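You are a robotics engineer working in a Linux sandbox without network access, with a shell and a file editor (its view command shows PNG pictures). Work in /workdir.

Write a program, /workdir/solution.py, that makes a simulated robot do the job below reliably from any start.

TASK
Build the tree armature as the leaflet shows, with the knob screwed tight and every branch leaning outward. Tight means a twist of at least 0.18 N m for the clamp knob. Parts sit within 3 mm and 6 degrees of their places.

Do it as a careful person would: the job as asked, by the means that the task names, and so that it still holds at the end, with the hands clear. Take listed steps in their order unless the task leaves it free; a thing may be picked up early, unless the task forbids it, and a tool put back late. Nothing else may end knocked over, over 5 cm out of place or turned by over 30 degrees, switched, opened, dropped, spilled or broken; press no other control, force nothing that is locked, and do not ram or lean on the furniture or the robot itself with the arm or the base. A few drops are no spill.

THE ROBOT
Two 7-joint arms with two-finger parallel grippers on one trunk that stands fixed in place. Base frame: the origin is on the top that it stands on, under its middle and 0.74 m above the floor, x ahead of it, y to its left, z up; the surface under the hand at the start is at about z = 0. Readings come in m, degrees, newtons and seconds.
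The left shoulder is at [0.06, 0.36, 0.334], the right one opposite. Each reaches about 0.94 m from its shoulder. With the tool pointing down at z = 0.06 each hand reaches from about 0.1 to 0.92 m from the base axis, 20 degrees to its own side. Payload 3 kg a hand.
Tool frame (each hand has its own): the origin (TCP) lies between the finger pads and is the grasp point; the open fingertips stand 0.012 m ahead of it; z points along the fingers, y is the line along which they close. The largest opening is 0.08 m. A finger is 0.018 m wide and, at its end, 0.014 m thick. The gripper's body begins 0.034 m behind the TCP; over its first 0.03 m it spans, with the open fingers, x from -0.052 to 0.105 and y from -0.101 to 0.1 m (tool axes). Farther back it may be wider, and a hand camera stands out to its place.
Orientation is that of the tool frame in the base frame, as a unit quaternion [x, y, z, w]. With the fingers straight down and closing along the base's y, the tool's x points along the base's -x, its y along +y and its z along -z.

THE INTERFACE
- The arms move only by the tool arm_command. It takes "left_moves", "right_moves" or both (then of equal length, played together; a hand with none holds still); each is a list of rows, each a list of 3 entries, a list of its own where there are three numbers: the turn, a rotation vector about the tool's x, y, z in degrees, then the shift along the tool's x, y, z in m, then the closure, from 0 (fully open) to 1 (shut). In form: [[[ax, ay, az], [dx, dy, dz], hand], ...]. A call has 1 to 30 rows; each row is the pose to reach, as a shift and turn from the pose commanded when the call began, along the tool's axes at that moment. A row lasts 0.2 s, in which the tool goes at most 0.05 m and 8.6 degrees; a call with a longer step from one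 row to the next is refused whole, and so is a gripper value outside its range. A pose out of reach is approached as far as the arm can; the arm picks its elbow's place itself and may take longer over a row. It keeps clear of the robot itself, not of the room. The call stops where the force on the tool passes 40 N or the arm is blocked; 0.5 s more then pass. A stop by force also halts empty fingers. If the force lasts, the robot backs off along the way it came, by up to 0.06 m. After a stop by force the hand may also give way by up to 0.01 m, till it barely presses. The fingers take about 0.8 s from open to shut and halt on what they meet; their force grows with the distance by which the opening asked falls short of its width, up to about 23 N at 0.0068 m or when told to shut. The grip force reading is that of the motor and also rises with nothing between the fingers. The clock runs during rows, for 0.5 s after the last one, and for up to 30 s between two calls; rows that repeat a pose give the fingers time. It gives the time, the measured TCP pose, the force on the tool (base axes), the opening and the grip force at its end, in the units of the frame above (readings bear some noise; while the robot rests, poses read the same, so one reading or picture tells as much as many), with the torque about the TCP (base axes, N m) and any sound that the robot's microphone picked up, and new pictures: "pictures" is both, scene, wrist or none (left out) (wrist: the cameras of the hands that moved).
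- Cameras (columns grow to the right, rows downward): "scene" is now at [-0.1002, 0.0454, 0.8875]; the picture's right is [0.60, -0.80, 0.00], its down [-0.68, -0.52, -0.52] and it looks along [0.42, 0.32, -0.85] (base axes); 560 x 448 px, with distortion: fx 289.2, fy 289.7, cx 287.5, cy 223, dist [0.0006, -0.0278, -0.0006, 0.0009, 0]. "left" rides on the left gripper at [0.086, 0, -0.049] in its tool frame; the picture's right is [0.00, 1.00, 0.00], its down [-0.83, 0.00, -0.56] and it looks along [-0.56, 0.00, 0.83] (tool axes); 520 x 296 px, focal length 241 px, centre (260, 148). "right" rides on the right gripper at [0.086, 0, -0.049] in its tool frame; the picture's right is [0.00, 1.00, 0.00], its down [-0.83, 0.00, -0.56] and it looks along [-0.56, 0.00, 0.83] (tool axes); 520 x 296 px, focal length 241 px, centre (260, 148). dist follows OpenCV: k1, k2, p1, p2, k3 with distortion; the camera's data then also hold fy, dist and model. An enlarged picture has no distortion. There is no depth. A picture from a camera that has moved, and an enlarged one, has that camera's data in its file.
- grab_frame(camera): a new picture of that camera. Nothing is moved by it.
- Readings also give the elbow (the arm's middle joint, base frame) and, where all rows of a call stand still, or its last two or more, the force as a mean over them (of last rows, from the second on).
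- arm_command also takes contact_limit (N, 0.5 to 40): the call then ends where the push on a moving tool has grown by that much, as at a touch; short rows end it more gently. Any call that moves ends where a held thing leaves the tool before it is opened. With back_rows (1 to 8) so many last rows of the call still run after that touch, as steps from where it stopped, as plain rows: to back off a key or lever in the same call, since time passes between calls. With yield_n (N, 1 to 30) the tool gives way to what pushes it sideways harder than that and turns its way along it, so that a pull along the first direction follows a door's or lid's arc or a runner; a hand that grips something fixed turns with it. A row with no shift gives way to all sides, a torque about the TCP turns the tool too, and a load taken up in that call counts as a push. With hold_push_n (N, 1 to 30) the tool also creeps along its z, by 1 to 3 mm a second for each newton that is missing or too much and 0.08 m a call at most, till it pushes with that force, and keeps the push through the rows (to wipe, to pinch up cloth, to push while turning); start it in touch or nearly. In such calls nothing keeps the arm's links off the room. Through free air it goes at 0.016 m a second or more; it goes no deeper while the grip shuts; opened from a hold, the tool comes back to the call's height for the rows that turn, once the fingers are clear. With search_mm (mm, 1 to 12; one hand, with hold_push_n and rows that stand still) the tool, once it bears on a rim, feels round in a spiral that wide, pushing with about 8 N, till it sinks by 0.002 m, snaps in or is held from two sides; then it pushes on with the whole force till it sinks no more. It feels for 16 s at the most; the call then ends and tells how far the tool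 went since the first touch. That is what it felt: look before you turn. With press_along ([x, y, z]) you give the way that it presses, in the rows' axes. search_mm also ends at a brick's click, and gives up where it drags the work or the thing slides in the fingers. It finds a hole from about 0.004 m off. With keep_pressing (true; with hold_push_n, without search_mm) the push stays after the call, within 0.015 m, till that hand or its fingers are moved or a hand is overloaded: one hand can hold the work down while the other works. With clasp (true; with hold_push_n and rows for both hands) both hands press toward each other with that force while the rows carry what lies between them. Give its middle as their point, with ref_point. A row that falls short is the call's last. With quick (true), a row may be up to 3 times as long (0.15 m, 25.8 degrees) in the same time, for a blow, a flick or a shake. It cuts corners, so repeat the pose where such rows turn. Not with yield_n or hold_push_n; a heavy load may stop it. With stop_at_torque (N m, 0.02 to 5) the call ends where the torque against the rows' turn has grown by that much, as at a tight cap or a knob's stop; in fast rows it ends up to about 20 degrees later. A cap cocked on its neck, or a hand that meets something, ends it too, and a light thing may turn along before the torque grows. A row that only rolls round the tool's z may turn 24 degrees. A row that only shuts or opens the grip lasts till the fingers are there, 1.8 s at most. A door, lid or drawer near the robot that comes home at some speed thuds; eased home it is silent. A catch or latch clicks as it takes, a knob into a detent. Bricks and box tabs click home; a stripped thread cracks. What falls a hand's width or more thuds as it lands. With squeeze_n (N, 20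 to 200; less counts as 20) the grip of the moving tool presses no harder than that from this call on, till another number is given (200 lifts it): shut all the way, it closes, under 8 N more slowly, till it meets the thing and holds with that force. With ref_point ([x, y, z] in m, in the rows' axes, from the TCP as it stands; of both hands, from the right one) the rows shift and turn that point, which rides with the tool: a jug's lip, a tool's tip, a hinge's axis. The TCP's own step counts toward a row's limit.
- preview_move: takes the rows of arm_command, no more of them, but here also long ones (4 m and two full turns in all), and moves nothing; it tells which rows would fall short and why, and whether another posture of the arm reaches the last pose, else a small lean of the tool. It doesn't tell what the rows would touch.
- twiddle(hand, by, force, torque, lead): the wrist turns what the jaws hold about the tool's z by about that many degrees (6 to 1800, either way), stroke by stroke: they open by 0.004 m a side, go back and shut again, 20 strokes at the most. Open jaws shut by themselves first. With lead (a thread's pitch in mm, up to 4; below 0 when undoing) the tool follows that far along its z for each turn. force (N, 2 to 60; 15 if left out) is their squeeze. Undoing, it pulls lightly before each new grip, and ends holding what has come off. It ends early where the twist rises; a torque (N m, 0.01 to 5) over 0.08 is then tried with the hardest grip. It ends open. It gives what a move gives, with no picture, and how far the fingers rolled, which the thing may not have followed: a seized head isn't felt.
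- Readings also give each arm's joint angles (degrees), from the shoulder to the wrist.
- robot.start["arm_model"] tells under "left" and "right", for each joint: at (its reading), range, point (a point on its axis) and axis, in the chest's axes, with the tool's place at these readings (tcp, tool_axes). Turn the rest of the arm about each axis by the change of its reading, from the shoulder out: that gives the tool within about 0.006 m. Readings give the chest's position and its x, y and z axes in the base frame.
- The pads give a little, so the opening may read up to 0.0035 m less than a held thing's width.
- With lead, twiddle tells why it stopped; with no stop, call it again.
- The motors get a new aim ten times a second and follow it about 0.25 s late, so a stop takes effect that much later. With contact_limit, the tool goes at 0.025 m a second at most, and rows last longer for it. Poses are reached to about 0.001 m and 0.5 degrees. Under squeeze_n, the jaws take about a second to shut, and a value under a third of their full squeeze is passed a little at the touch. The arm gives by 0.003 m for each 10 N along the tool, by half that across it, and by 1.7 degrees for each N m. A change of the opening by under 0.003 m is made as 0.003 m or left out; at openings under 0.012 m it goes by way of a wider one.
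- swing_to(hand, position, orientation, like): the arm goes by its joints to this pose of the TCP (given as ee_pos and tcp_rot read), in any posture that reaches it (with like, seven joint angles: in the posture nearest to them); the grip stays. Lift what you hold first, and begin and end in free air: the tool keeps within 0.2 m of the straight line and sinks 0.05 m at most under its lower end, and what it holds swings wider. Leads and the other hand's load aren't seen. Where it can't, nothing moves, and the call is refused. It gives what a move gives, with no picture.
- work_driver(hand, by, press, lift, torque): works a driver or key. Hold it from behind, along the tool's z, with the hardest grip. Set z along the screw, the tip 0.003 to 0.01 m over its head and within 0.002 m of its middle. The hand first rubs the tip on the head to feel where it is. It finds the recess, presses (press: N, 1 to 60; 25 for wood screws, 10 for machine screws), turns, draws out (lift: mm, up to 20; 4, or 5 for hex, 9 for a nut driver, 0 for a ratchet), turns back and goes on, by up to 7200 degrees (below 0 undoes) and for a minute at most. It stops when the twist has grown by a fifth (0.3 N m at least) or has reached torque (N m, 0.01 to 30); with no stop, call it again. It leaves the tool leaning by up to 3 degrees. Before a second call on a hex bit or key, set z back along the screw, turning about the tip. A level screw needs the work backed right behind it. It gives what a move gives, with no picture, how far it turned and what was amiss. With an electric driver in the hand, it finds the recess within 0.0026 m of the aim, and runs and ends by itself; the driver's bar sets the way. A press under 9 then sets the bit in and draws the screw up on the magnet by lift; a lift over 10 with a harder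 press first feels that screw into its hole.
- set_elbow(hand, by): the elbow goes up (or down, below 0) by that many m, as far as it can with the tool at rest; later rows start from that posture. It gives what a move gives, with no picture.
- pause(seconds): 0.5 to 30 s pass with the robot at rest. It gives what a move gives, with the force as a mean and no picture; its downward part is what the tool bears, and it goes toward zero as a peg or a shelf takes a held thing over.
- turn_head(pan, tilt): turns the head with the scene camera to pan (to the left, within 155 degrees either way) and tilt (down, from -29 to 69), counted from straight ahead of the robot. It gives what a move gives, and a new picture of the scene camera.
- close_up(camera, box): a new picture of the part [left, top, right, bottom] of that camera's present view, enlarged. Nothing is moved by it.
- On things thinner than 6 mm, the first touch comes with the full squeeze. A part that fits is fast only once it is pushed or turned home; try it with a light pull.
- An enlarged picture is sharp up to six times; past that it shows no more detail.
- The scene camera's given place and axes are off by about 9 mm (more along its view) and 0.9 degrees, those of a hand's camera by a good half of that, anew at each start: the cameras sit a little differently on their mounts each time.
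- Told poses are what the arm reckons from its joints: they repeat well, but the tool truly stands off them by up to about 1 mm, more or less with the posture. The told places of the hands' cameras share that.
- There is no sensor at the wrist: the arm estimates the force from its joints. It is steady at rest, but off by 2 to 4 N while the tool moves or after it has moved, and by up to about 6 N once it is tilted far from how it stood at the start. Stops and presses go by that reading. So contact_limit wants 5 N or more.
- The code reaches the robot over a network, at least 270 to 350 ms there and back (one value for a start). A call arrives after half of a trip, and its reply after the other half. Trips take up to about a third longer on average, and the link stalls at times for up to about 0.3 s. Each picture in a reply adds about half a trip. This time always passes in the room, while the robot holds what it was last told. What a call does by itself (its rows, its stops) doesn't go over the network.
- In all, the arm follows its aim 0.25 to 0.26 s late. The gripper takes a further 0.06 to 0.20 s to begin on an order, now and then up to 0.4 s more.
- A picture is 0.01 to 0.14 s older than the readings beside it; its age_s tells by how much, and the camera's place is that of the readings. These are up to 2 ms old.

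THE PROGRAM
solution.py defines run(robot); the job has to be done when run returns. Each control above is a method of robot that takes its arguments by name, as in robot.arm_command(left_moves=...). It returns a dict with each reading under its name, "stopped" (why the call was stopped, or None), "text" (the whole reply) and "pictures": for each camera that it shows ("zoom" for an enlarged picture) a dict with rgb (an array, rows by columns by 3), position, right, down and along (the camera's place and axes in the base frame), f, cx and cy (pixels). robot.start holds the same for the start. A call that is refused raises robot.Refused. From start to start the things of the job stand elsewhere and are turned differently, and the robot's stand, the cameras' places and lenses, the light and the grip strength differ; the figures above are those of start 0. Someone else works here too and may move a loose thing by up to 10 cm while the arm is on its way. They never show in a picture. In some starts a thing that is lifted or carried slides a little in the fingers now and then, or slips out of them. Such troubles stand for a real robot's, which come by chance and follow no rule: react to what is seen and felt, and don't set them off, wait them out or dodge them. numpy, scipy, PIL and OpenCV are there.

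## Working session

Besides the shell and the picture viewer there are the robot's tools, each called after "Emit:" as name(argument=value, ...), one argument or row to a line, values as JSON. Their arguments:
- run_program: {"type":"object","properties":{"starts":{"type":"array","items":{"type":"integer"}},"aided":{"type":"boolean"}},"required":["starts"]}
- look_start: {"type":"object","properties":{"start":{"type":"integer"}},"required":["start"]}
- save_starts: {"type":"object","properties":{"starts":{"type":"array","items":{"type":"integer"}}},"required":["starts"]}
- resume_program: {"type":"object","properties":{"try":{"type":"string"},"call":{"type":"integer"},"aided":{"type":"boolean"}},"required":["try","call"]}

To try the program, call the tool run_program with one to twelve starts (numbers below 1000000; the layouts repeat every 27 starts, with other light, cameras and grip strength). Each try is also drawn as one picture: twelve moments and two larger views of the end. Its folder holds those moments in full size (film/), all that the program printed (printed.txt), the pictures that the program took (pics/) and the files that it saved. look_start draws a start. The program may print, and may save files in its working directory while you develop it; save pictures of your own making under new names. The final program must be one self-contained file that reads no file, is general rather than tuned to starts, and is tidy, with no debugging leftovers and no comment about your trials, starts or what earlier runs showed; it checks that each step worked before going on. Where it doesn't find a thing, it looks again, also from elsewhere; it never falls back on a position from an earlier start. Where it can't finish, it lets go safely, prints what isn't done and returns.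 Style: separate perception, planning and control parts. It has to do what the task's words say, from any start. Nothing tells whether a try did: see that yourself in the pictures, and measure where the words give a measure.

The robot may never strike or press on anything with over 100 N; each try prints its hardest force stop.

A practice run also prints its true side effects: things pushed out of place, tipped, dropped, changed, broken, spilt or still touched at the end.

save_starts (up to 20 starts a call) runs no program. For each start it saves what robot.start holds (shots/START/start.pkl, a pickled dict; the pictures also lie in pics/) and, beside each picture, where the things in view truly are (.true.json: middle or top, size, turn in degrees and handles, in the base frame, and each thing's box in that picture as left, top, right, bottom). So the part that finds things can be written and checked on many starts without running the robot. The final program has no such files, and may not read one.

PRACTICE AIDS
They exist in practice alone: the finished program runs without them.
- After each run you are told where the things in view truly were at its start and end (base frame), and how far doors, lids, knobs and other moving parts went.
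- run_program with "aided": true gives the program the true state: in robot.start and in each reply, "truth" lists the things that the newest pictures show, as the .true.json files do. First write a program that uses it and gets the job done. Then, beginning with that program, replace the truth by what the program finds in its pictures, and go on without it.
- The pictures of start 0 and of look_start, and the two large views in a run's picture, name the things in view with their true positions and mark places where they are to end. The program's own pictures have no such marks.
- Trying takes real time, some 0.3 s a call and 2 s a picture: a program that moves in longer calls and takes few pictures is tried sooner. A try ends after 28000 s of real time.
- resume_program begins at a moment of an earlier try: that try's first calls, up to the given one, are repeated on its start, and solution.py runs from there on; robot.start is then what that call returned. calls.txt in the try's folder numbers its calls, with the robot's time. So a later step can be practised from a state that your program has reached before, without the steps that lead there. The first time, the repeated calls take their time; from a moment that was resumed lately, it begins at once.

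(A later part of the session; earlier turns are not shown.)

```bash
cd /workdir; cat src/d2_planner.py src/e_control.py
```

```text
TILTS = (0, 15, -15, 30, -30, 45, 60)
HOVER = 80
COST_LIMIT = 30
TRAVEL_HEIGHT = 305
TABLE = Thing('table', Kind(Shape()), None, np.eye(4))
HEAD_POLE = np.array([(0, 0, z, 70) for z in range(0, 900, 80)])
HAND_BODY = np.array([*((x, y, -45, 11) for x in (-11, 11) for y in range(-90, 91, 12)),
                      *((0, y, z, 25) for y in range(-78, 79, 26) for z in (-65, -90)),
                      (87, 0, -49, 19), (55, 0, -75, 12), (-37, 0, -63, 16), (-37, 0, -80, 16),
                      (0, 0, -135, 50), (0, 0, -200, 55), (0, 0, -250, 55)])
FINGER = ((4, 8), (10, 8), (4, 0), (10, 0), (11, -8), (4, -12), (15, -16), (19, -24), (6, -24), (22, -30))


def placed(pose, balls):
    return np.c_[apply(pose, balls[:, :3]), balls[:, 3]]


def hand_balls(tool, opening):
    """Balls (centre and radius) that fill a gripper with its fingers, camera and wrist."""
    fingers = [(x, side * (opening / 2 + out), z, 4) for side in (1, -1) for out, z in FINGER for x in (-5, 5)]
    return placed(tool, np.vstack([fingers, HAND_BODY]))


def link_balls(kinematics, postures):
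    """Balls that fill the upper arm and the forearm, for each posture. The wrist bulges towards the other arm."""
    joints, axes, _ = kinematics.forward(postures)
    shoulder, elbow, wrist = joints[:, 0], joints[:, 3], joints[:, 4]
    upper, fore = (axes[:, i] * ((elbow - end) * axes[:, i]).sum(1)[:, None] for i, end in ((2, shoulder), (4, wrist)))
    inward = -np.sign(kinematics.shoulder[1]) * axes[:, 5]
    balls = [(shoulder + 0.5 * upper, 70), (shoulder + 0.85 * upper, 75),
             (elbow + 55 * axes[:, 3], 68), (elbow - 55 * axes[:, 3], 68),
             *((wrist + share * fore, 70) for share in (0, 0.45, 0.65, 0.85)),
             *((wrist + share * fore + side * inward, 60) for share, side in ((0, 78), (0.15, 70), (0.3, 45)))]
    return np.stack([np.c_[centres, np.full(len(centres), radius)] for centres, radius in balls], 1)


def base_balls(kinematics):
    x, y, z = kinematics.shoulder
    return np.array([(x, y, 50, 95), (x, y, 130, 78), (x, y, 220, 85), (x, y, z, 130)])


def ball_gaps(balls, others):
    """How far each ball is from the nearest of the other balls."""
    return (np.linalg.norm(balls[:, None, :3] - others[:, :3], axis=2) - others[:, 3]).min(1) - balls[:, 3]


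def thing_gaps(balls, things):
    """How far each ball is from the nearest of the things."""
    gaps = np.full(len(balls), np.inf)
    for thing in things:
        near = np.linalg.norm(balls[:, :3] - thing.middle, axis=1) < thing.shape.radius + balls[:, 3] + 30
        if near.any():
            gaps[near] = np.minimum(gaps[near], thing.gap(balls[near, :3]))
    return gaps - balls[:, 3]


def lowest(balls):
    return (balls[..., 2] - balls[..., 3]).min(-1)


def farthest(balls):
    return (balls[..., 0] + balls[..., 3]).max(-1)


def crowding(gap, wanted):
    """The price of a gap that is smaller than wanted. It rises steeply where the oversize balls touch."""
    return np.where(gap > -2, 4 * np.maximum(1 - gap / wanted, 0) ** 2 + 5 * np.maximum(1 - gap, 0) ** 2, np.inf)


def table_grid(xs, ys):
    return level(np.array(list(itertools.product(xs, ys))), 0.0)


def outline_of(points):
    return cv2.convexHull(np.array(points, np.float32)[:, :2].round(1))[:, 0].astype(float)


def footprint(thing):
    """Points along a thing's outline, just above the table."""
    hull = outline_of(thing.corners)
    sides = [np.linspace(a, b, int(np.linalg.norm(b - a) / 12) + 2) for a, b in zip(hull, np.roll(hull, 1, 0))]
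    return level(np.vstack(sides), 8)


def turned(seat, step, span=360):
    return [turn(Z, angle) @ seat for angle in range(0, span, step)]


def rough_grips(rod):
    """Grips from above, anywhere along a rod and however it leans. It will turn in them."""
    spine, width = apply(rod.pose, rod.kind.inside), rod.kind.grips[0].width
    grips = []
    for point, way in zip(spine, np.gradient(spine, axis=0)):
        yaw, cost = np.degrees(np.arctan2(way[1], way[0])), np.linalg.norm(point - rod.middle) / 15
        for side, height in itertools.product((0, 180), (3, 15 - width / 2)):
            pose = inverse(rod.pose) @ pointing_down(*point + height * Z, yaw + side)
            grips.append(Grip(pose, width, cost + height / 4, width + 17, width / 2))
    return grips


class Step:
    """A part's way onto its carrier.

    `seats` are its possible final poses in the carrier's frame. It can first touch at
    `entry` above the seat, is sighted from `view` above that and let go at `release`.
    A camera that would look down across the post takes its sight from a place `aside`.
    If the step is `rough`, it doesn't matter how the part is gripped or how it ends.
    """

    def __init__(self, part, carrier, seats, entry, view, release=0, aside=(0, 0), rough=False):
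        self.part, self.carrier, self.seats, self.rough = part, carrier, seats, rough
        self.entry, self.hover, self.release, self.aside = entry, entry + view, release, aside

    def pose(self, seat, height):
        return self.carrier.pose @ raised(seat, height)

    def sighting(self, seat, grip):
        across = lean(grip.pose) > 145 and grip.pose[0, 0] < 0
        return self.pose(seat, self.hover) @ shift(*self.aside if across else ()) @ grip.pose

    def is_done(self):
        """Whether the part sits in a seat. Its turn counts only where the square fit leaves a choice."""
        errors = (inverse(self.pose(seat, 0)) @ self.part.pose for seat in self.seats)
        return any(np.linalg.norm(error[:3, 3]) < 3 and lean(error) < 6
                   and (self.part.kind.symmetry <= 90 or abs(heading(error)) < 20) for error in errors)

    def landings(self):
        """Where the part may end if it slips over its place: in a seat, or caught on the post's shoulder."""
        seats = self.seats[:4]
        if self.carrier.kind is POST:
            seats += turned(shift(z=141), 15, self.part.kind.symmetry)
        return [self.carrier.pose @ seat for seat in seats]


def assembly_steps(scene):
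    """The leaflet's steps in their order. Each is worked out once the one before it is done."""
    def onto_post(part, height, seats=None):
        release = max(0, 127 - height - part.kind.grips[0].pose[2, 3])
        return Step(part, scene.post, seats or turned(shift(z=height), 90), 153 - height, 50, release)

    yield Step(scene.post, scene.board, turned(shift(z=25), 90), 20, 30)
    for ring, height in zip(scene.rings, (24, 40, 56)):
        yield onto_post(ring, height)
    yield onto_post(scene.lower_hub, 72)
    yield onto_post(scene.spacer, 92)
    crosswise = [seat for seat in turned(shift(z=122), 90) if abs((scene.post.pose @ seat)[1, 0]) > 0.7]
    yield onto_post(scene.upper_hub, 122, crosswise)
    yield Step(scene.knob, scene.post, turned(shift(z=149.4), 30), 3.6, 40)
    for branches, hub, radius in ((scene.long_branches, scene.lower_hub, 43),
                                  (scene.short_branches, scene.upper_hub, 26)):
        for branch, angle in zip(branches, (0, 180, 90, 270)):
            yield Step(branch, hub, [turn(Z, angle) @ shift(radius, 0, 3)], 17, 30, aside=(-15, 40))


class Route:
    """A hand's way down to a goal: from a lookout at the travelling height by way of a hover."""

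    def __init__(self, hand, goal=None, hover=None):
        self.hand, self.goal, self.hover = hand, goal, hover
        self.cost, self.lookout, self.posture, self.grip = np.inf, None, None, None


class Planner:
    """Chooses hands, grips and postures that are within reach and clear of everything."""

    def __init__(self, scene, hands):
        self.scene, self.hands, self.failed = scene, hands, []
        self.fence, self.depth = (-np.inf, np.inf), np.inf
        self.parking, self.surroundings = {}, {hand: HEAD_POLE for hand in hands}
        for hand in hands:
            x, y, _ = hand.kinematics.shoulder
            self.parking[hand] = self.station(hand, pointing_down(x + 290, y + (280 if y > 0 else 30), 340, 180))
        for hand, other in itertools.permutations(hands):
            parked = self.parking[other]
            self.surroundings[hand] = np.vstack([HEAD_POLE, base_balls(other.kinematics), hand_balls(parked.goal, 80),
                                                 link_balls(other.kinematics, parked.posture)[0]])

    def fence_in(self):
        """Notes the room that the job's things take up. Beside it stand others, behind the leaflet is a wall."""
        corners = np.vstack([thing.corners for thing in self.scene.known()])
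        self.fence = corners[:, 1].min() - 40, corners[:, 1].max() + 40
        self.depth = corners[:, 0].max() + (110 if self.scene.leaflet.pose is None else 15)

    def overstep(self, hand, postures, margin=0):
        """How far an arm or its load is too low or too far out for travelling, in each posture."""
        body = hand_balls(np.eye(4), 80)
        if hand.load:
            corners = apply(hand.load.local, hand.load.shape.corners)
            body = np.vstack([body, np.c_[corners, np.zeros(len(corners))]])
        tools = hand.kinematics.forward(postures)[2]
        balls = np.hstack([[placed(tool, body) for tool in tools], link_balls(hand.kinematics, postures)])
        return np.maximum(np.maximum(TRAVEL_HEIGHT - 25 - lowest(balls), farthest(balls) - self.depth) + margin, 0)

    def can_swing(self, hand, posture):
        overstep = self.overstep(hand, np.linspace(hand.posture, posture, 20))
        return overstep.max() < overstep[-1] + 5

    def stepping_stones(self, hand, end):
        """Poses and postures that lead to a posture, each with the arm drawn in and up as far as need be."""
        for posture in np.linspace(hand.posture, end, 7)[:-1]:
            postures = np.linspace(posture, np.r_[posture[0], -20, posture[2], 105, posture[4:]], 20)
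            stone = postures[self.overstep(hand, postures, 40).argmin()]
            yield hand.kinematics.forward(stone)[2][0], stone

    def aloof(self, position):
        """The position moved out to a distance from the shoulders that leaves the arms room."""
        for hand in self.hands:
            outward = (position - hand.kinematics.shoulder) * (1, 1, 0)
            position = position + unit(outward) * max(0, 320 - np.linalg.norm(outward))
        return position

    def lookout(self, hand, pose, posture, hang):
        """The pose from which a hand travels: high up, with the wrist turned away from its limits."""
        arm, hang = hand.kinematics, max(hang, pose[2, 3] - lowest(hand_balls(pose, 80)))
        position = self.aloof(np.r_[pose[:2, 3], max(pose[2, 3], TRAVEL_HEIGHT + hang)])
        easing = np.clip(posture[6], arm.low[6] + 60, arm.high[6] - 60) - posture[6]
        return frame(position) @ turn(Z, easing * arm.roll_axis(pose)[2]) @ frame(rotation=pose[:3, :3])

    def stance(self, hand, pose, opening, things, before=None):
        """The cost of a tool pose, and the best posture for it that is akin to the one before."""
        arm, robot, balls = hand.kinematics, self.surroundings[hand], hand_balls(pose, opening)
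        cost = 2.5 * crowding(ball_gaps(balls, np.vstack([robot, base_balls(arm)])).min(), 30)
        cost += crowding(thing_gaps(balls, things).min(), 10) + crowding(self.depth - farthest(balls), 20)
        if np.isinf(cost) or lowest(balls) < 1 or not len(postures := arm.postures(pose)):
            return np.inf, None
        across = balls[balls[:, 2] < 150, 1]
        cost += (np.abs(across - np.clip(across, *self.fence)).max(initial=0) / 40) ** 2
        strain = arm.strain(postures) + (0 if before is None else (((postures - before) / 150) ** 2).sum(1))
        order = strain.argsort()[:30]
        links = link_balls(arm, postures[order]).reshape(-1, 4)
        gaps = np.min([ball_gaps(links, robot), thing_gaps(links, things), self.depth - farthest(links[:, None])], 0)
        strain = strain[order] + crowding(gaps.reshape(len(order), -1).min(1), 40)
        return cost + strain.min() / 2, postures[order[strain.argmin()]]

    def route(self, hand, goal, hover, opening, part=None, hang=0):
        """Rates the way to a tool pose and picks the posture to begin it with."""
        route, things = Route(hand, goal, hover), self.scene.known(part)
        total = sum(COST_LIMIT for failed in self.failed if failed.hand is hand
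                    and np.abs(difference(failed.goal, goal)).max() < 10)

        def way():
            yield from (goal, hover)
            route.lookout = self.lookout(hand, hover, route.posture, hang)
            yield from (hover @ nudge(difference(hover, route.lookout) / 2), route.lookout)

        for pose in way():
            cost, route.posture = self.stance(hand, pose, opening, things, route.posture)
            total += cost
            if np.isinf(total):
                break
        route.cost = float(total)
        return route

    def station(self, hand, pose):
        return self.route(hand, pose, pose, 80, hand.load)

    def reluctance(self, hand):
        """The price of using a hand that is parked or loaded."""
        return 2 * hand.is_near(self.parking[hand].goal) + 8 * (hand.load is not None)

    def overlooking(self, point, yaw):
        """The best route to a pose from which a camera looks down on a point from one side."""
        pose = pointing_down(*point[:2], TRAVEL_HEIGHT + 15, yaw) @ shift(x=50) @ turn(Y, 15)
        pose[:3, 3] = self.aloof(np.minimum(pose[:3, 3], (520, np.inf, np.inf)))
        routes = [self.station(hand, pose) for hand in self.hands]
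        return min(routes, key=lambda route: route.cost + self.reluctance(route.hand))

    def placing(self, hand, grip, step):
        """The best seat for a part that is held by this grip, and the route to it."""
        routes = [self.route(hand, step.pose(seat, step.release) @ grip.pose, step.sighting(seat, grip),
                             opening_for(grip.width), step.part, grip.pose[2, 3]) for seat in step.seats]
        return min(zip(step.seats, routes), key=lambda pair: pair[1].cost, default=(None, Route(hand)))

    def brushing(self, goal, hover, opening):
        """The price of what a hand comes close to on its straight way from a hover to a goal."""
        balls, things = hand_balls(goal, opening), self.scene.known()
        if lowest(balls) < 1 or thing_gaps(balls, things).min() < -1:
            return np.inf
        rise = np.r_[hover[:3, 3] - goal[:3, 3], 0]
        swept = np.vstack([balls + share * rise for share in np.linspace(0, 1, 11)])
        return crowding(thing_gaps(swept, things).min(), 3) / 2

    def picking(self, part, onward=None, tilts=TILTS, least=COST_LIMIT, rough=False):
        """The best route to a grip on a part, or None; `onward` rates what a hand then has to do."""
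        grips = rough_grips(part) if rough else part.kind.grips
        grips = [grip.variant(tilt, narrow) for grip in grips for tilt in tilts for narrow in (False, True)]
        best = None
        for grip in sorted(grips, key=lambda grip: grip.cost):
            goal = part.pose @ grip.pose
            hover = frame(HOVER * unit(Z - goal[2, 1] * goal[:3, 1])) @ goal
            if grip.cost > least or lean(goal) < 115:
                continue
            price = grip.cost + 10 * goal[2, 1] ** 2 + self.brushing(goal, hover, grip.opening)
            for hand in self.hands if price < least else ():
                route = self.route(hand, goal, hover, grip.opening, part)
                route.grip = grip
                cost = price + route.cost + 1.5 * (not hand.is_near(hover))
                if cost < least and onward:
                    cost += onward(hand, grip)
                if cost < least:
                    best, least = route, cost
        return best

    def delivering(self, step):
        """The best seat for a step's part as it is held now, and the route to it."""
        hand = step.part.carrier
        return self.placing(hand, Grip(inverse(step.part.local), hand.load_width), step)

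    def carrying(self, step):
        """Rates a hand and a grip by how well they bring a step's part to its seat."""
        return lambda hand, grip: self.placing(hand, grip, step)[1].cost

    def dragging(self):
        """How to drag the board to where both arms reach it well: its lane, its shift and the
        parts in the way. None if there is nothing to be gained."""
        board, (left, right) = self.scene.board, (hand.kinematics.shoulder for hand in self.hands)
        outlines = {thing: footprint(thing) for thing in self.scene.known(board) if not thing.carrier}
        shifts = table_grid(range(-260, 261, 10), range(-260, 261, 10))
        cramped = 400 - np.linalg.norm((board.pose[:3, 3] + shifts - left)[:, :2], axis=1)
        stretched = np.linalg.norm((board.pose[:3, 3] + shifts - right)[:, :2], axis=1) - 730
        costs = (np.maximum([cramped, stretched], 0) ** 2).sum(0) / 30 ** 2 + (shifts ** 2).sum(1) / 180 ** 2
        best, least = None, costs[len(costs) // 2] - 2
        for cost, offset in sorted(zip(costs, shifts), key=first):
            if cost > least:
                break
            swept = Shape().prism(outline_of([*board.corners, *(board.corners + offset)]), 0, 20, edges=())
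            lane, in_the_way = Thing('lane', Kind(swept), None, np.eye(4)), []
            for thing, points in outlines.items():
                if lane.gap(points).min() < min(12, board.gap(points).min() - 0.5):
                    in_the_way.append(thing)
                    cost += 1.3 if thing.kind.grips else np.inf
                else:
                    cost += (max(25 - board.gap(points - offset).min(), 0) / 18) ** 2
            if cost < least:
                best, least = (lane, offset, in_the_way), cost
        return best

    def pushing(self, hand, grip, offset):
        """Rates a grip for dragging the board. Along the pads, the socket would slide."""
        board = self.scene.board
        goal = frame(offset) @ board.pose @ grip.pose
        sliding = (unit(offset) @ goal[:3, 0]) ** 2
        return self.route(hand, goal, raised(goal, HOVER), grip.opening, board).cost + 3 * sliding

    def setting_down(self, part, *keep_clear, rough=False):
        """The step that puts a part on a free place among the job's things; if rough, to topple there."""
        spots = table_grid(range(160, 521, 20), range(0, 721, 20))
        room = np.min([thing.gap(spots + 8 * Z) for thing in [*self.scene.known(part), *keep_clear]], axis=0)
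        room = np.minimum(room - part.shape.radius, 60)
        for hand in self.hands:
            room = np.minimum(room, np.linalg.norm((spots - hand.kinematics.shoulder)[:, :2], axis=1) / 3 - 50)
        pose = part.likely[0] if part.carrier in self.hands else part.pose
        rest = raised(pose, -apply(pose, part.shape.corners)[:, 2].min()) if rough else part.kind.resting(pose)
        rest = shift(*-apply(rest, part.shape.middle)[:2]) @ rest
        worth, seats = room - np.linalg.norm(spots - part.middle, axis=1) / (90 if rough else 30), []
        for _ in range(4):
            best = spots[worth.argmax()]
            if room[worth.argmax()] > 10:
                seats += [frame(best) @ seat for seat in turned(rest, 90 if lean(rest) < 45 else 45)]
            worth[np.linalg.norm(spots - best, axis=1) < 120] = -np.inf
        return Step(part, TABLE, seats, 0, HOVER, release=8, rough=rough)

    def relaying(self, part, onward):
        """The step that lays a part down anew, such that it can then be gripped for its way onward."""
        anywhere = self.setting_down(part)
        for least in (18, COST_LIMIT) if self.picking(part, self.carrying(anywhere)) else ():
            for seat in anywhere.seats:
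                step, pose, part.pose = Step(part, TABLE, [seat], 0, HOVER, release=8), part.pose, seat
                handy = self.picking(part, onward, least=least)
                part.pose = pose
                if handy and self.picking(part, self.carrying(step)):
                    return step
        return None

    def freeing(self, rod):
        """The step that takes a rod out of an awkward place, by any grip."""
        step = self.setting_down(rod, rough=True)
        return step if self.picking(rod, self.carrying(step), rough=True) else None

    def clearing(self, part):
        """The step that moves the nearest loose neighbour of a part to a free place."""
        loose = [thing for thing in self.scene.small_parts if thing.carrier is None and thing is not part]
        for thing in sorted(loose, key=lambda thing: distance(thing.pose, part.pose)):
            if distance(thing.pose, part.pose) < 200:
                step = self.setting_down(thing, part)
                if self.picking(thing, self.carrying(step)):
                    return step
        return None


# ------------------------------------------------------------------- control

class Trouble(Exception):
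    """Something didn't go as planned."""


class Blocked(Trouble):
    """An arm has met something, or the end of its reach."""


class Link:
    """The connection to the robot, with its latest readings. A refusal is told like a stop."""

    REFUSED = 'the call was refused'

    def __init__(self, robot):
        self.robot, self.reading = robot, robot.start

    def call(self, control, **arguments):
        try:
            reply = getattr(self.robot, control)(**arguments)
        except self.robot.Refused:
            reply = dict(self.robot.pause(seconds=0.5), stopped=self.REFUSED)
        if 'left_ee_pos' in reply:
            self.reading = reply
        return reply


class Hand:
    """One arm with its gripper and camera. `aim` is the pose that it was last told to reach."""

    def __init__(self, link, side):
        self.link, self.side = link, side
        self.kinematics = Kinematics(link.reading, side)
        self.camera = Camera(link.reading['pictures'][side], self.pose)
        self.aim, self.asked_opening = self.pose, 80
        self.load, self.load_width = None, 0

    @property
    def pose(self):
        position, rotation = (self.link.reading[self.side + name] for name in ('_ee_pos', '_tcp_rot'))
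        return frame(1000 * np.array(position), Rotation.from_quat(rotation).as_matrix())

    @property
    def opening(self):
        return 1000 * self.link.reading[self.side + '_grip_width']

    @property
    def posture(self):
        return np.array(self.link.reading[self.side + '_joint angles'])

    @property
    def hang(self):
        """How far the load hangs below the fingers."""
        return self.pose[2, 3] - self.load.corners[:, 2].min() if self.load else 0

    def is_near(self, pose, reach=60, angle=35):
        away = difference(self.pose, pose)
        return np.linalg.norm(away[:3]) < reach and np.linalg.norm(away[3:]) < angle

    def order(self, control, goal, **arguments):
        """Calls a control that is to end at a goal, and gives the reason if it was stopped."""
        stopped = self.link.call(control, **arguments).get('stopped')
        self.aim = goal if not stopped and self.is_near(goal, 3.5, 2) else self.pose
        if self.load and self.opening < self.load_width - 4:
            part, self.load = self.load, None
            part.lose()
            raise Trouble(f'the {part.name} has slipped out of the {self.side} hand')
        return stopped

    def rows(self, path):
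        steps = [difference(self.aim, pose) for pose in path]
        rows = [[step[3:].tolist(), (step[:3] / 1000).tolist(), 1 - self.asked_opening / 80] for step in steps]
        return {self.side + '_moves': rows}

    def can_follow(self, path):
        return 'fall short' not in self.link.call('preview_move', **self.rows(path))['text']

    def play(self, path, **options):
        return self.order('arm_command', path[-1], **self.rows(path), **options)

    def line(self, goal, stride):
        move = difference(self.aim, goal)
        count = int(max(np.linalg.norm(move[:3]) / stride, np.linalg.norm(move[3:]) / 7)) + 1
        return [self.aim @ nudge(move * share) for share in np.linspace(0, 1, min(count, 28) + 1)[1:]]

    def glide(self, goal, reach=5, angle=3):
        """Goes straight through free air, and comes to rest near the goal."""
        stopped = self.play(self.line(goal, 35) + [goal] * 2)
        if stopped or not self.is_near(goal, reach, angle):
            raise Blocked(f'the {self.side} hand did not get through: {stopped or "out of reach"}')

    def feel(self, goal, force=8):
        """Goes slowly, till it is there or meets something."""
        return self.play(self.line(goal, 5) + [goal], contact_limit=force)

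    def hop(self, goal, posture):
        """Goes by the joints, and tells whether it could."""
        stopped = self.order('swing_to', goal, hand=self.side, position=(goal[:3, 3] / 1000).tolist(),
                             orientation=Rotation.from_matrix(goal[:3, :3]).as_quat().tolist(), like=posture.tolist())
        if stopped not in (None, Link.REFUSED):
            raise Blocked(f'the {self.side} arm did not get through: {stopped}')
        return not stopped

    def raise_elbow(self):
        if abs(self.posture[2]) > 30:
            self.order('set_elbow', self.aim, hand=self.side, by=0.3)

    def set_jaws(self, opening):
        self.asked_opening = float(min(opening, 80))
        self.play([self.aim] * 3)

    def grasp(self, part, grip):
        """Shuts the jaws, and tells whether they have met something of the part's width."""
        self.set_jaws(0)
        if not -4.5 < self.opening - grip.width < 2.5 + grip.spread:
            return False
        part.missed_at, part.likely, part.views = [], [part.pose], []
        part.hand_to(self)
        self.load, self.load_width = part, min(self.opening, grip.width)
        return True

    def release(self, carrier, seat):
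        """Leaves the load in a seat, and draws the fingers back and up."""
        part, self.load = self.load, None
        part.carrier, part.local = carrier, seat
        self.set_jaws(opening_for(self.opening + 1))
        if lean(self.aim) < 145:
            self.glide(self.aim @ shift(z=-20))
        self.glide(raised(self.aim, HOVER))

    def back_off(self):
        """Frees empty fingers of whatever they have shut on, and rises from among the things."""
        if not self.load and self.asked_opening == 0:
            self.set_jaws(self.opening + 15)
        if self.pose[2, 3] < TRAVEL_HEIGHT - 50:
            self.glide(raised(self.pose, HOVER), HOVER, 30)

    def screw(self, degrees, lead, torque):
        """Turns what is between the jaws clockwise, and tells whether it reached the torque."""
        stopped = self.order('twiddle', self.aim, hand=self.side, by=degrees, lead=lead, torque=torque)
        self.aim, self.asked_opening = self.pose, self.opening
        return 'torque asked' in (stopped or '')

    def look(self, points=None):
        """Takes a picture without distortion, enlarged round the points if any are given."""
        reply = self.link.call('close_up', camera=self.side, box=self.camera.box(self.pose, points))
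        if 'zoom' not in reply.get('pictures', ()):
            raise Trouble(f'the {self.side} camera gave no picture')
        return View(reply['pictures']['zoom'], self.camera, self.pose, self.opening)
```

```bash
cd /workdir; cat src/f_job.py
```

```text
# ----------------------------------------------------------------------- job

STATIONS = [('right', 370, 40, -90), ('right', 370, 40, 180), ('right', 370, 40, 0),
            ('left', 400, 430, 90), ('left', 400, 430, 180), ('left', 400, 430, -90), ('left', 400, 430, 0)]
MORE_STATIONS = [('left', 330, 600, 90), ('left', 330, 600, 0), ('left', 450, 250, 180), ('left', 450, 250, 0),
                 ('right', 300, 100, 0), ('right', 300, -60, 180), ('right', 450, -60, 180)]
SIDES = (180, 60, 300, 0, 120, 240)
TRIES, TIME_LIMIT = 7, 2800
AIMING_OFFSETS = [(0, 0), (0, 0), (1.2, 0), (-1.2, 0), (0, 1.2), (0, -1.2), (2.4, 0), (-2.4, 0), (0, 2.4), (0, -2.4)]
THREAD_LEAD, KNOB_TORQUE, KNOB_HOME = 1.25, 0.3, 142


class Job:
    """Builds the armature step by step, and looks whether each step has worked."""

    def __init__(self, robot):
        self.link = Link(robot)
        self.hands = {side: Hand(self.link, side) for side in ('left', 'right')}
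        self.scene = Scene()
        self.planner = Planner(self.scene, list(self.hands.values()))
        self.done, self.knob_is_tight = [], False

    @property
    def is_late(self):
        return self.link.reading['clock'] > TIME_LIMIT

    # Getting about

    def swing(self, route):
        """Brings a hand up and over to a route's lookout, in small hops where a long one won't do."""
        hand, planner = route.hand, self.planner
        hand.glide(planner.lookout(hand, hand.pose, hand.posture, hand.hang), 130, 180)
        hand.raise_elbow()
        if planner.can_swing(hand, route.posture) and hand.hop(route.lookout, route.posture):
            return True
        for stone in planner.stepping_stones(hand, route.posture):
            hand.hop(*stone)
        return planner.can_swing(hand, route.posture) and hand.hop(route.lookout, route.posture)

    def follow(self, route):
        """Brings a hand to a route's hover, and tells whether the arm could do so and go on."""
        hand = route.hand
        if np.isinf(route.cost):
            return False
        try:
            near = hand.is_near(route.hover, angle=12) or self.swing(route)
            if near and hand.can_follow([route.hover, route.goal, route.hover, route.lookout]):
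                hand.glide(route.hover)
                return True
        except Blocked:
            self.planner.failed.append(route)
            raise
        self.planner.failed.append(route)
        return False

    def travel(self, route):
        """Follows a route with the other hand out of the way."""
        for hand, parking in self.planner.parking.items():
            if hand is not route.hand and not hand.is_near(parking.goal, 10, 10) and not self.follow(parking):
                raise Trouble(f'the {hand.side} hand does not get out of the way')
        return self.follow(route)

    def attempt(self, action, *arguments):
        """Repeats an action after a trouble, a few times at most."""
        for number in range(1, TRIES + 1):
            try:
                for hand in self.hands.values() if number > 1 else ():
                    hand.back_off()
                return action(*arguments)
            except Trouble as trouble:
                if number == TRIES or (number > 1 and self.is_late):
                    raise
                print(f'Trying again: {trouble}')

    # Looking

    def stations(self, places):
        for side, x, y, yaw in places:
            yield self.planner.station(self.hands[side], pointing_down(x, y, 320, yaw))

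    def survey(self):
        views = [route.hand.look() for route in self.stations(STATIONS) if self.travel(route)]
        self.scene.calibrate(views)
        self.search(views, MORE_STATIONS)
        self.planner.fence_in()

    def search(self, views=(), places=STATIONS + MORE_STATIONS):
        """Looks round where a thing was missed, then from one place after another, till none is missing."""
        views, missing = list(views), self.scene.missing
        nearby = (self.planner.overlooking(thing.missed_at[0][:3, 3], yaw)
                  for thing in missing() if thing.missed_at for yaw in SIDES)
        for route in itertools.chain(nearby, self.stations(places)) if missing() else ():
            if self.travel(route):
                views.append(route.hand.look())
                if len(views) < 7 or len(views) % 3 == 0:
                    self.scene.find(views, 0.7 if len(views) < 4 else 0.6)
            if not missing() or self.is_late:
                break
        self.scene.find(views, 0.5)
        if self.scene.leaflet in missing():
            self.scene.things.remove(self.scene.leaflet)
        if missing():
            raise Trouble('not found: ' + ', '.join(thing.name for thing in missing()))

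    def sight(self, hand, thing, focus=None):
        """Finds a thing exactly, from the one on the table upwards. Tells whether it was seen."""
        scene, root = self.scene, thing.root
        view = hand.look(root.corners)
        if scene.shows(view, root) and not scene.verify(view, root):
            root.lose()
            return False
        if thing is root:
            return True
        view = hand.look(thing.corners if focus is None else focus)
        if thing is not scene.post and thing.rides_on(scene.post):
            scene.verify(view, scene.post)
        return scene.verify(view, thing)

    def sight_load(self, hand):
        """Measures how the part sits in the fingers."""
        if not self.scene.refit(hand.look(hand.load.corners), hand.load, HELD_SLACK, hand.pose):
            print(f'The {hand.load.name} is not seen clearly in the fingers')

    # Handling parts

    def reach(self, part, onward=None, tilts=TILTS, rough=False):
        """Brings a hand down round a part, after a close look at it."""
        seen = False
        for _ in range(8):
            self.search()
            route = self.planner.picking(part, onward, tilts, rough=rough)
            if route is None:
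                self.make_room(part, onward)
            elif seen and route.hand.is_near(route.hover, 15):
                break
            seen = route is not None and self.travel(route)
            if seen:
                route.hand.set_jaws(route.grip.opening)
                if not self.sight(route.hand, part):
                    self.miss(part)
                seen = part.pose is not None
        else:
            raise Trouble(f'the {part.name} is not seen clearly')
        hand = route.hand
        if hand.asked_opening != route.grip.opening:
            hand.set_jaws(route.grip.opening)
        hand.glide(route.hover)
        hand.feel(route.goal)
        if not hand.is_near(route.goal, 2.5, 2):
            self.planner.failed.append(route)
            self.miss(part)
            raise Trouble(f'the fingers did not get round the {part.name}')
        return route

    def take(self, part, onward, rough=False):
        """Grips a part, and gives the hand that holds it."""
        route = self.reach(part, onward, rough=rough)
        if not route.hand.grasp(part, route.grip):
            self.planner.failed.append(route)
            part.lose()
            raise Trouble(f'the grip missed the {part.name}')
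        return route.hand

    def holds(self, part):
        return part.carrier in self.hands.values()

    def done_parts(self):
        return [step.part for step in self.done]

    def miss(self, part):
        """Has a part looked for anew, unless it is built in already."""
        if part not in self.done_parts():
            part.lose()

    def make_room(self, part, onward):
        """Moves a part that has no usable grip, or else a neighbour of it."""
        loose = part.carrier is None and part.kind is not BOARD
        step = self.planner.relaying(part, onward) if loose else None
        if step is None and loose and part not in self.scene.small_parts:
            step = self.planner.freeing(part)
        step = step or self.planner.clearing(part)
        if step is None or self.is_late:
            self.planner.failed.clear()
            self.miss(part)
            raise Trouble(f'the {part.name} is out of reach')
        self.set_down(step)

    def fetch(self, step):
        """Lifts a step's part, unless it is held already, and brings it over a seat."""
        part = step.part
        if not self.holds(part):
            self.empty_hands()
            hand = self.take(part, self.planner.carrying(step), step.rough)
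            part.likely += step.landings()
            hand.glide(raised(hand.aim, HOVER))
        self.search()
        for _ in range(4):
            seat, route = self.planner.delivering(step)
            if self.travel(route):
                return route.hand, seat
        raise Trouble(f'there is no way for the {part.name} to its place')

    def set_down(self, step):
        hand, seat = self.fetch(step)
        hand.feel(step.pose(seat, -2) @ inverse(step.part.local))
        hand.release(None, seat)
        if step.rough:
            step.part.lose()

    def empty_hands(self):
        """Puts down what a hand still holds, neatly if the grip allows it."""
        for hand in self.hands.values():
            if hand.load:
                step = self.planner.setting_down(hand.load)
                if self.planner.delivering(step)[1].cost > COST_LIMIT:
                    step = self.planner.setting_down(hand.load, rough=True)
                self.set_down(step)

    def insert(self, hand, step, seat, offset):
        """Lowers the held part onto its seat, and tells whether it went on.

        Where it stops on the rim, that height tells its distance from the camera better than a picture,
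        or how far it has slid down the fingers.
        """
        def tool(height):
            return step.pose(seat, height) @ shift(*offset) @ inverse(part.local)

        part = step.part
        hand.glide(tool(step.hover))
        hand.feel(tool(step.release or -4))
        height = difference(step.pose(seat, 0), part.pose)[2]
        if height < step.release + min(9, step.entry - 1):
            return True
        error = step.entry - 1 - height
        way = unit(part.pose[:3, 3] - (hand.pose @ hand.camera.mount)[:3, 3]) if error > -8 else hand.pose[:3, 2]
        if -30 < error < 8 and abs(error) > 1.5 and way[2] < -0.5:
            part.pose = frame(way / way[2] * error) @ part.pose
        hand.glide(raised(hand.pose, max(step.hover - height, 20)))
        return False

    # The steps

    def place_board(self):
        """Drags the board to where both hands can work over it."""
        board = self.scene.board
        self.empty_hands()
        for _ in range(8):
            self.search()
            drag = self.planner.dragging()
            if drag is None:
                return
            lane, offset, in_the_way = drag
            if in_the_way:
                self.set_down(self.planner.setting_down(in_the_way[0], lane))
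                continue
            start = board.pose
            hand = self.take(board, functools.partial(self.planner.pushing, offset=offset))
            if distance(start, board.pose) < 8:
                hand.feel(frame(offset) @ hand.aim, 25)
            hand.release(None, board.pose)
            self.sight(hand, board)

    def mount(self, step):
        """Puts a step's part in its seat, and makes sure that it is there."""
        part = step.part
        for offset in AIMING_OFFSETS:
            self.search()
            if not self.holds(part) and step.is_done():
                part.hand_to(step.carrier)
                return
            if self.holds(part) and self.planner.delivering(step)[1].cost > COST_LIMIT:
                self.empty_hands()
            hand, seat = self.fetch(step)
            mouth = [(x, y, z) for x, y in rectangle(50, 50) for z in (-30, 5)]
            self.sight(hand, step.carrier, apply(step.pose(seat, step.entry), mouth))
            if step.carrier.pose is not None:
                self.sight_load(hand)
                if self.insert(hand, step, seat, offset):
                    hand.release(step.carrier, seat)
                    if not (self.sight(hand, part) and step.is_done()):
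                        part.lose()
        self.empty_hands()
        part.lose()
        raise Trouble(f'the {part.name} does not go on')

    def tighten(self):
        """Screws the knob down till the twist rises, and looks whether it is home."""
        knob = self.scene.knob
        hand = self.reach(knob, tilts=(0,)).hand
        height = hand.pose[2, 3]
        stiff = any(hand.screw(600, THREAD_LEAD, KNOB_TORQUE) for _ in range(10))
        knob.local = shift(z=KNOB_HOME if stiff else max(KNOB_HOME, knob.local[2, 3] + hand.pose[2, 3] - height))
        hand.glide(raised(hand.pose, HOVER))
        self.sight(hand, knob)
        if not stiff or knob.local[2, 3] > KNOB_HOME + 3:
            raise Trouble('the knob is not tight')
        self.knob_is_tight = True

    def inspect(self):
        """Looks at the branches from all sides, and puts back any that is not in its place."""
        scene = self.scene
        doubtful = [step for step in self.done if step.part in scene.branches]
        for yaw in SIDES:
            self.search()
            route = self.planner.overlooking(scene.board.middle, yaw)
            if doubtful and self.travel(route) and self.sight(route.hand, scene.post):
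                view = route.hand.look(np.vstack([step.part.corners for step in doubtful]))
                doubtful = [step for step in doubtful if not (scene.verify(view, step.part) and step.is_done())]
        for step in doubtful:
            self.done.remove(step)
            step.part.lose()
            self.attempt(self.mount, step)
            self.done.append(step)

    def build(self):
        self.attempt(self.survey)
        self.attempt(self.place_board)
        put_off = []
        for step in itertools.chain(assembly_steps(self.scene), put_off):
            self.scene.put_off = [other.part for other in put_off if other is not step]
            try:
                self.attempt(self.mount, step)
            except Trouble:
                if step in put_off or step.part not in self.scene.branches:
                    raise
                put_off.append(step)
                continue
            self.done.append(step)
            if step.part is self.scene.knob:
                self.attempt(self.tighten)
        self.attempt(self.inspect)

    def withdraw(self):
        """Lets go of everything, and takes both hands clear."""
        self.scene.things = self.scene.known()
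        self.empty_hands()
        for hand, parking in self.planner.parking.items():
            hand.back_off()
            self.follow(parking)

    def left_to_do(self):
        scene = self.scene
        parts = [scene.post, *scene.small_parts, *scene.branches]
        tasks = [f'fit the {part.name}' for part in parts if part not in self.done_parts()]
        return tasks + ['tighten the knob'] * (not self.knob_is_tight)


def run(robot):
    job = Job(robot)
    for phase in (job.build, lambda: job.attempt(job.withdraw)):
        try:
            phase()
        except Trouble as trouble:
            print(f'Giving up: {trouble}')
    print('Not done: ' + ', '.join(job.left_to_do()) if job.left_to_do() else 'The armature is built.')
```

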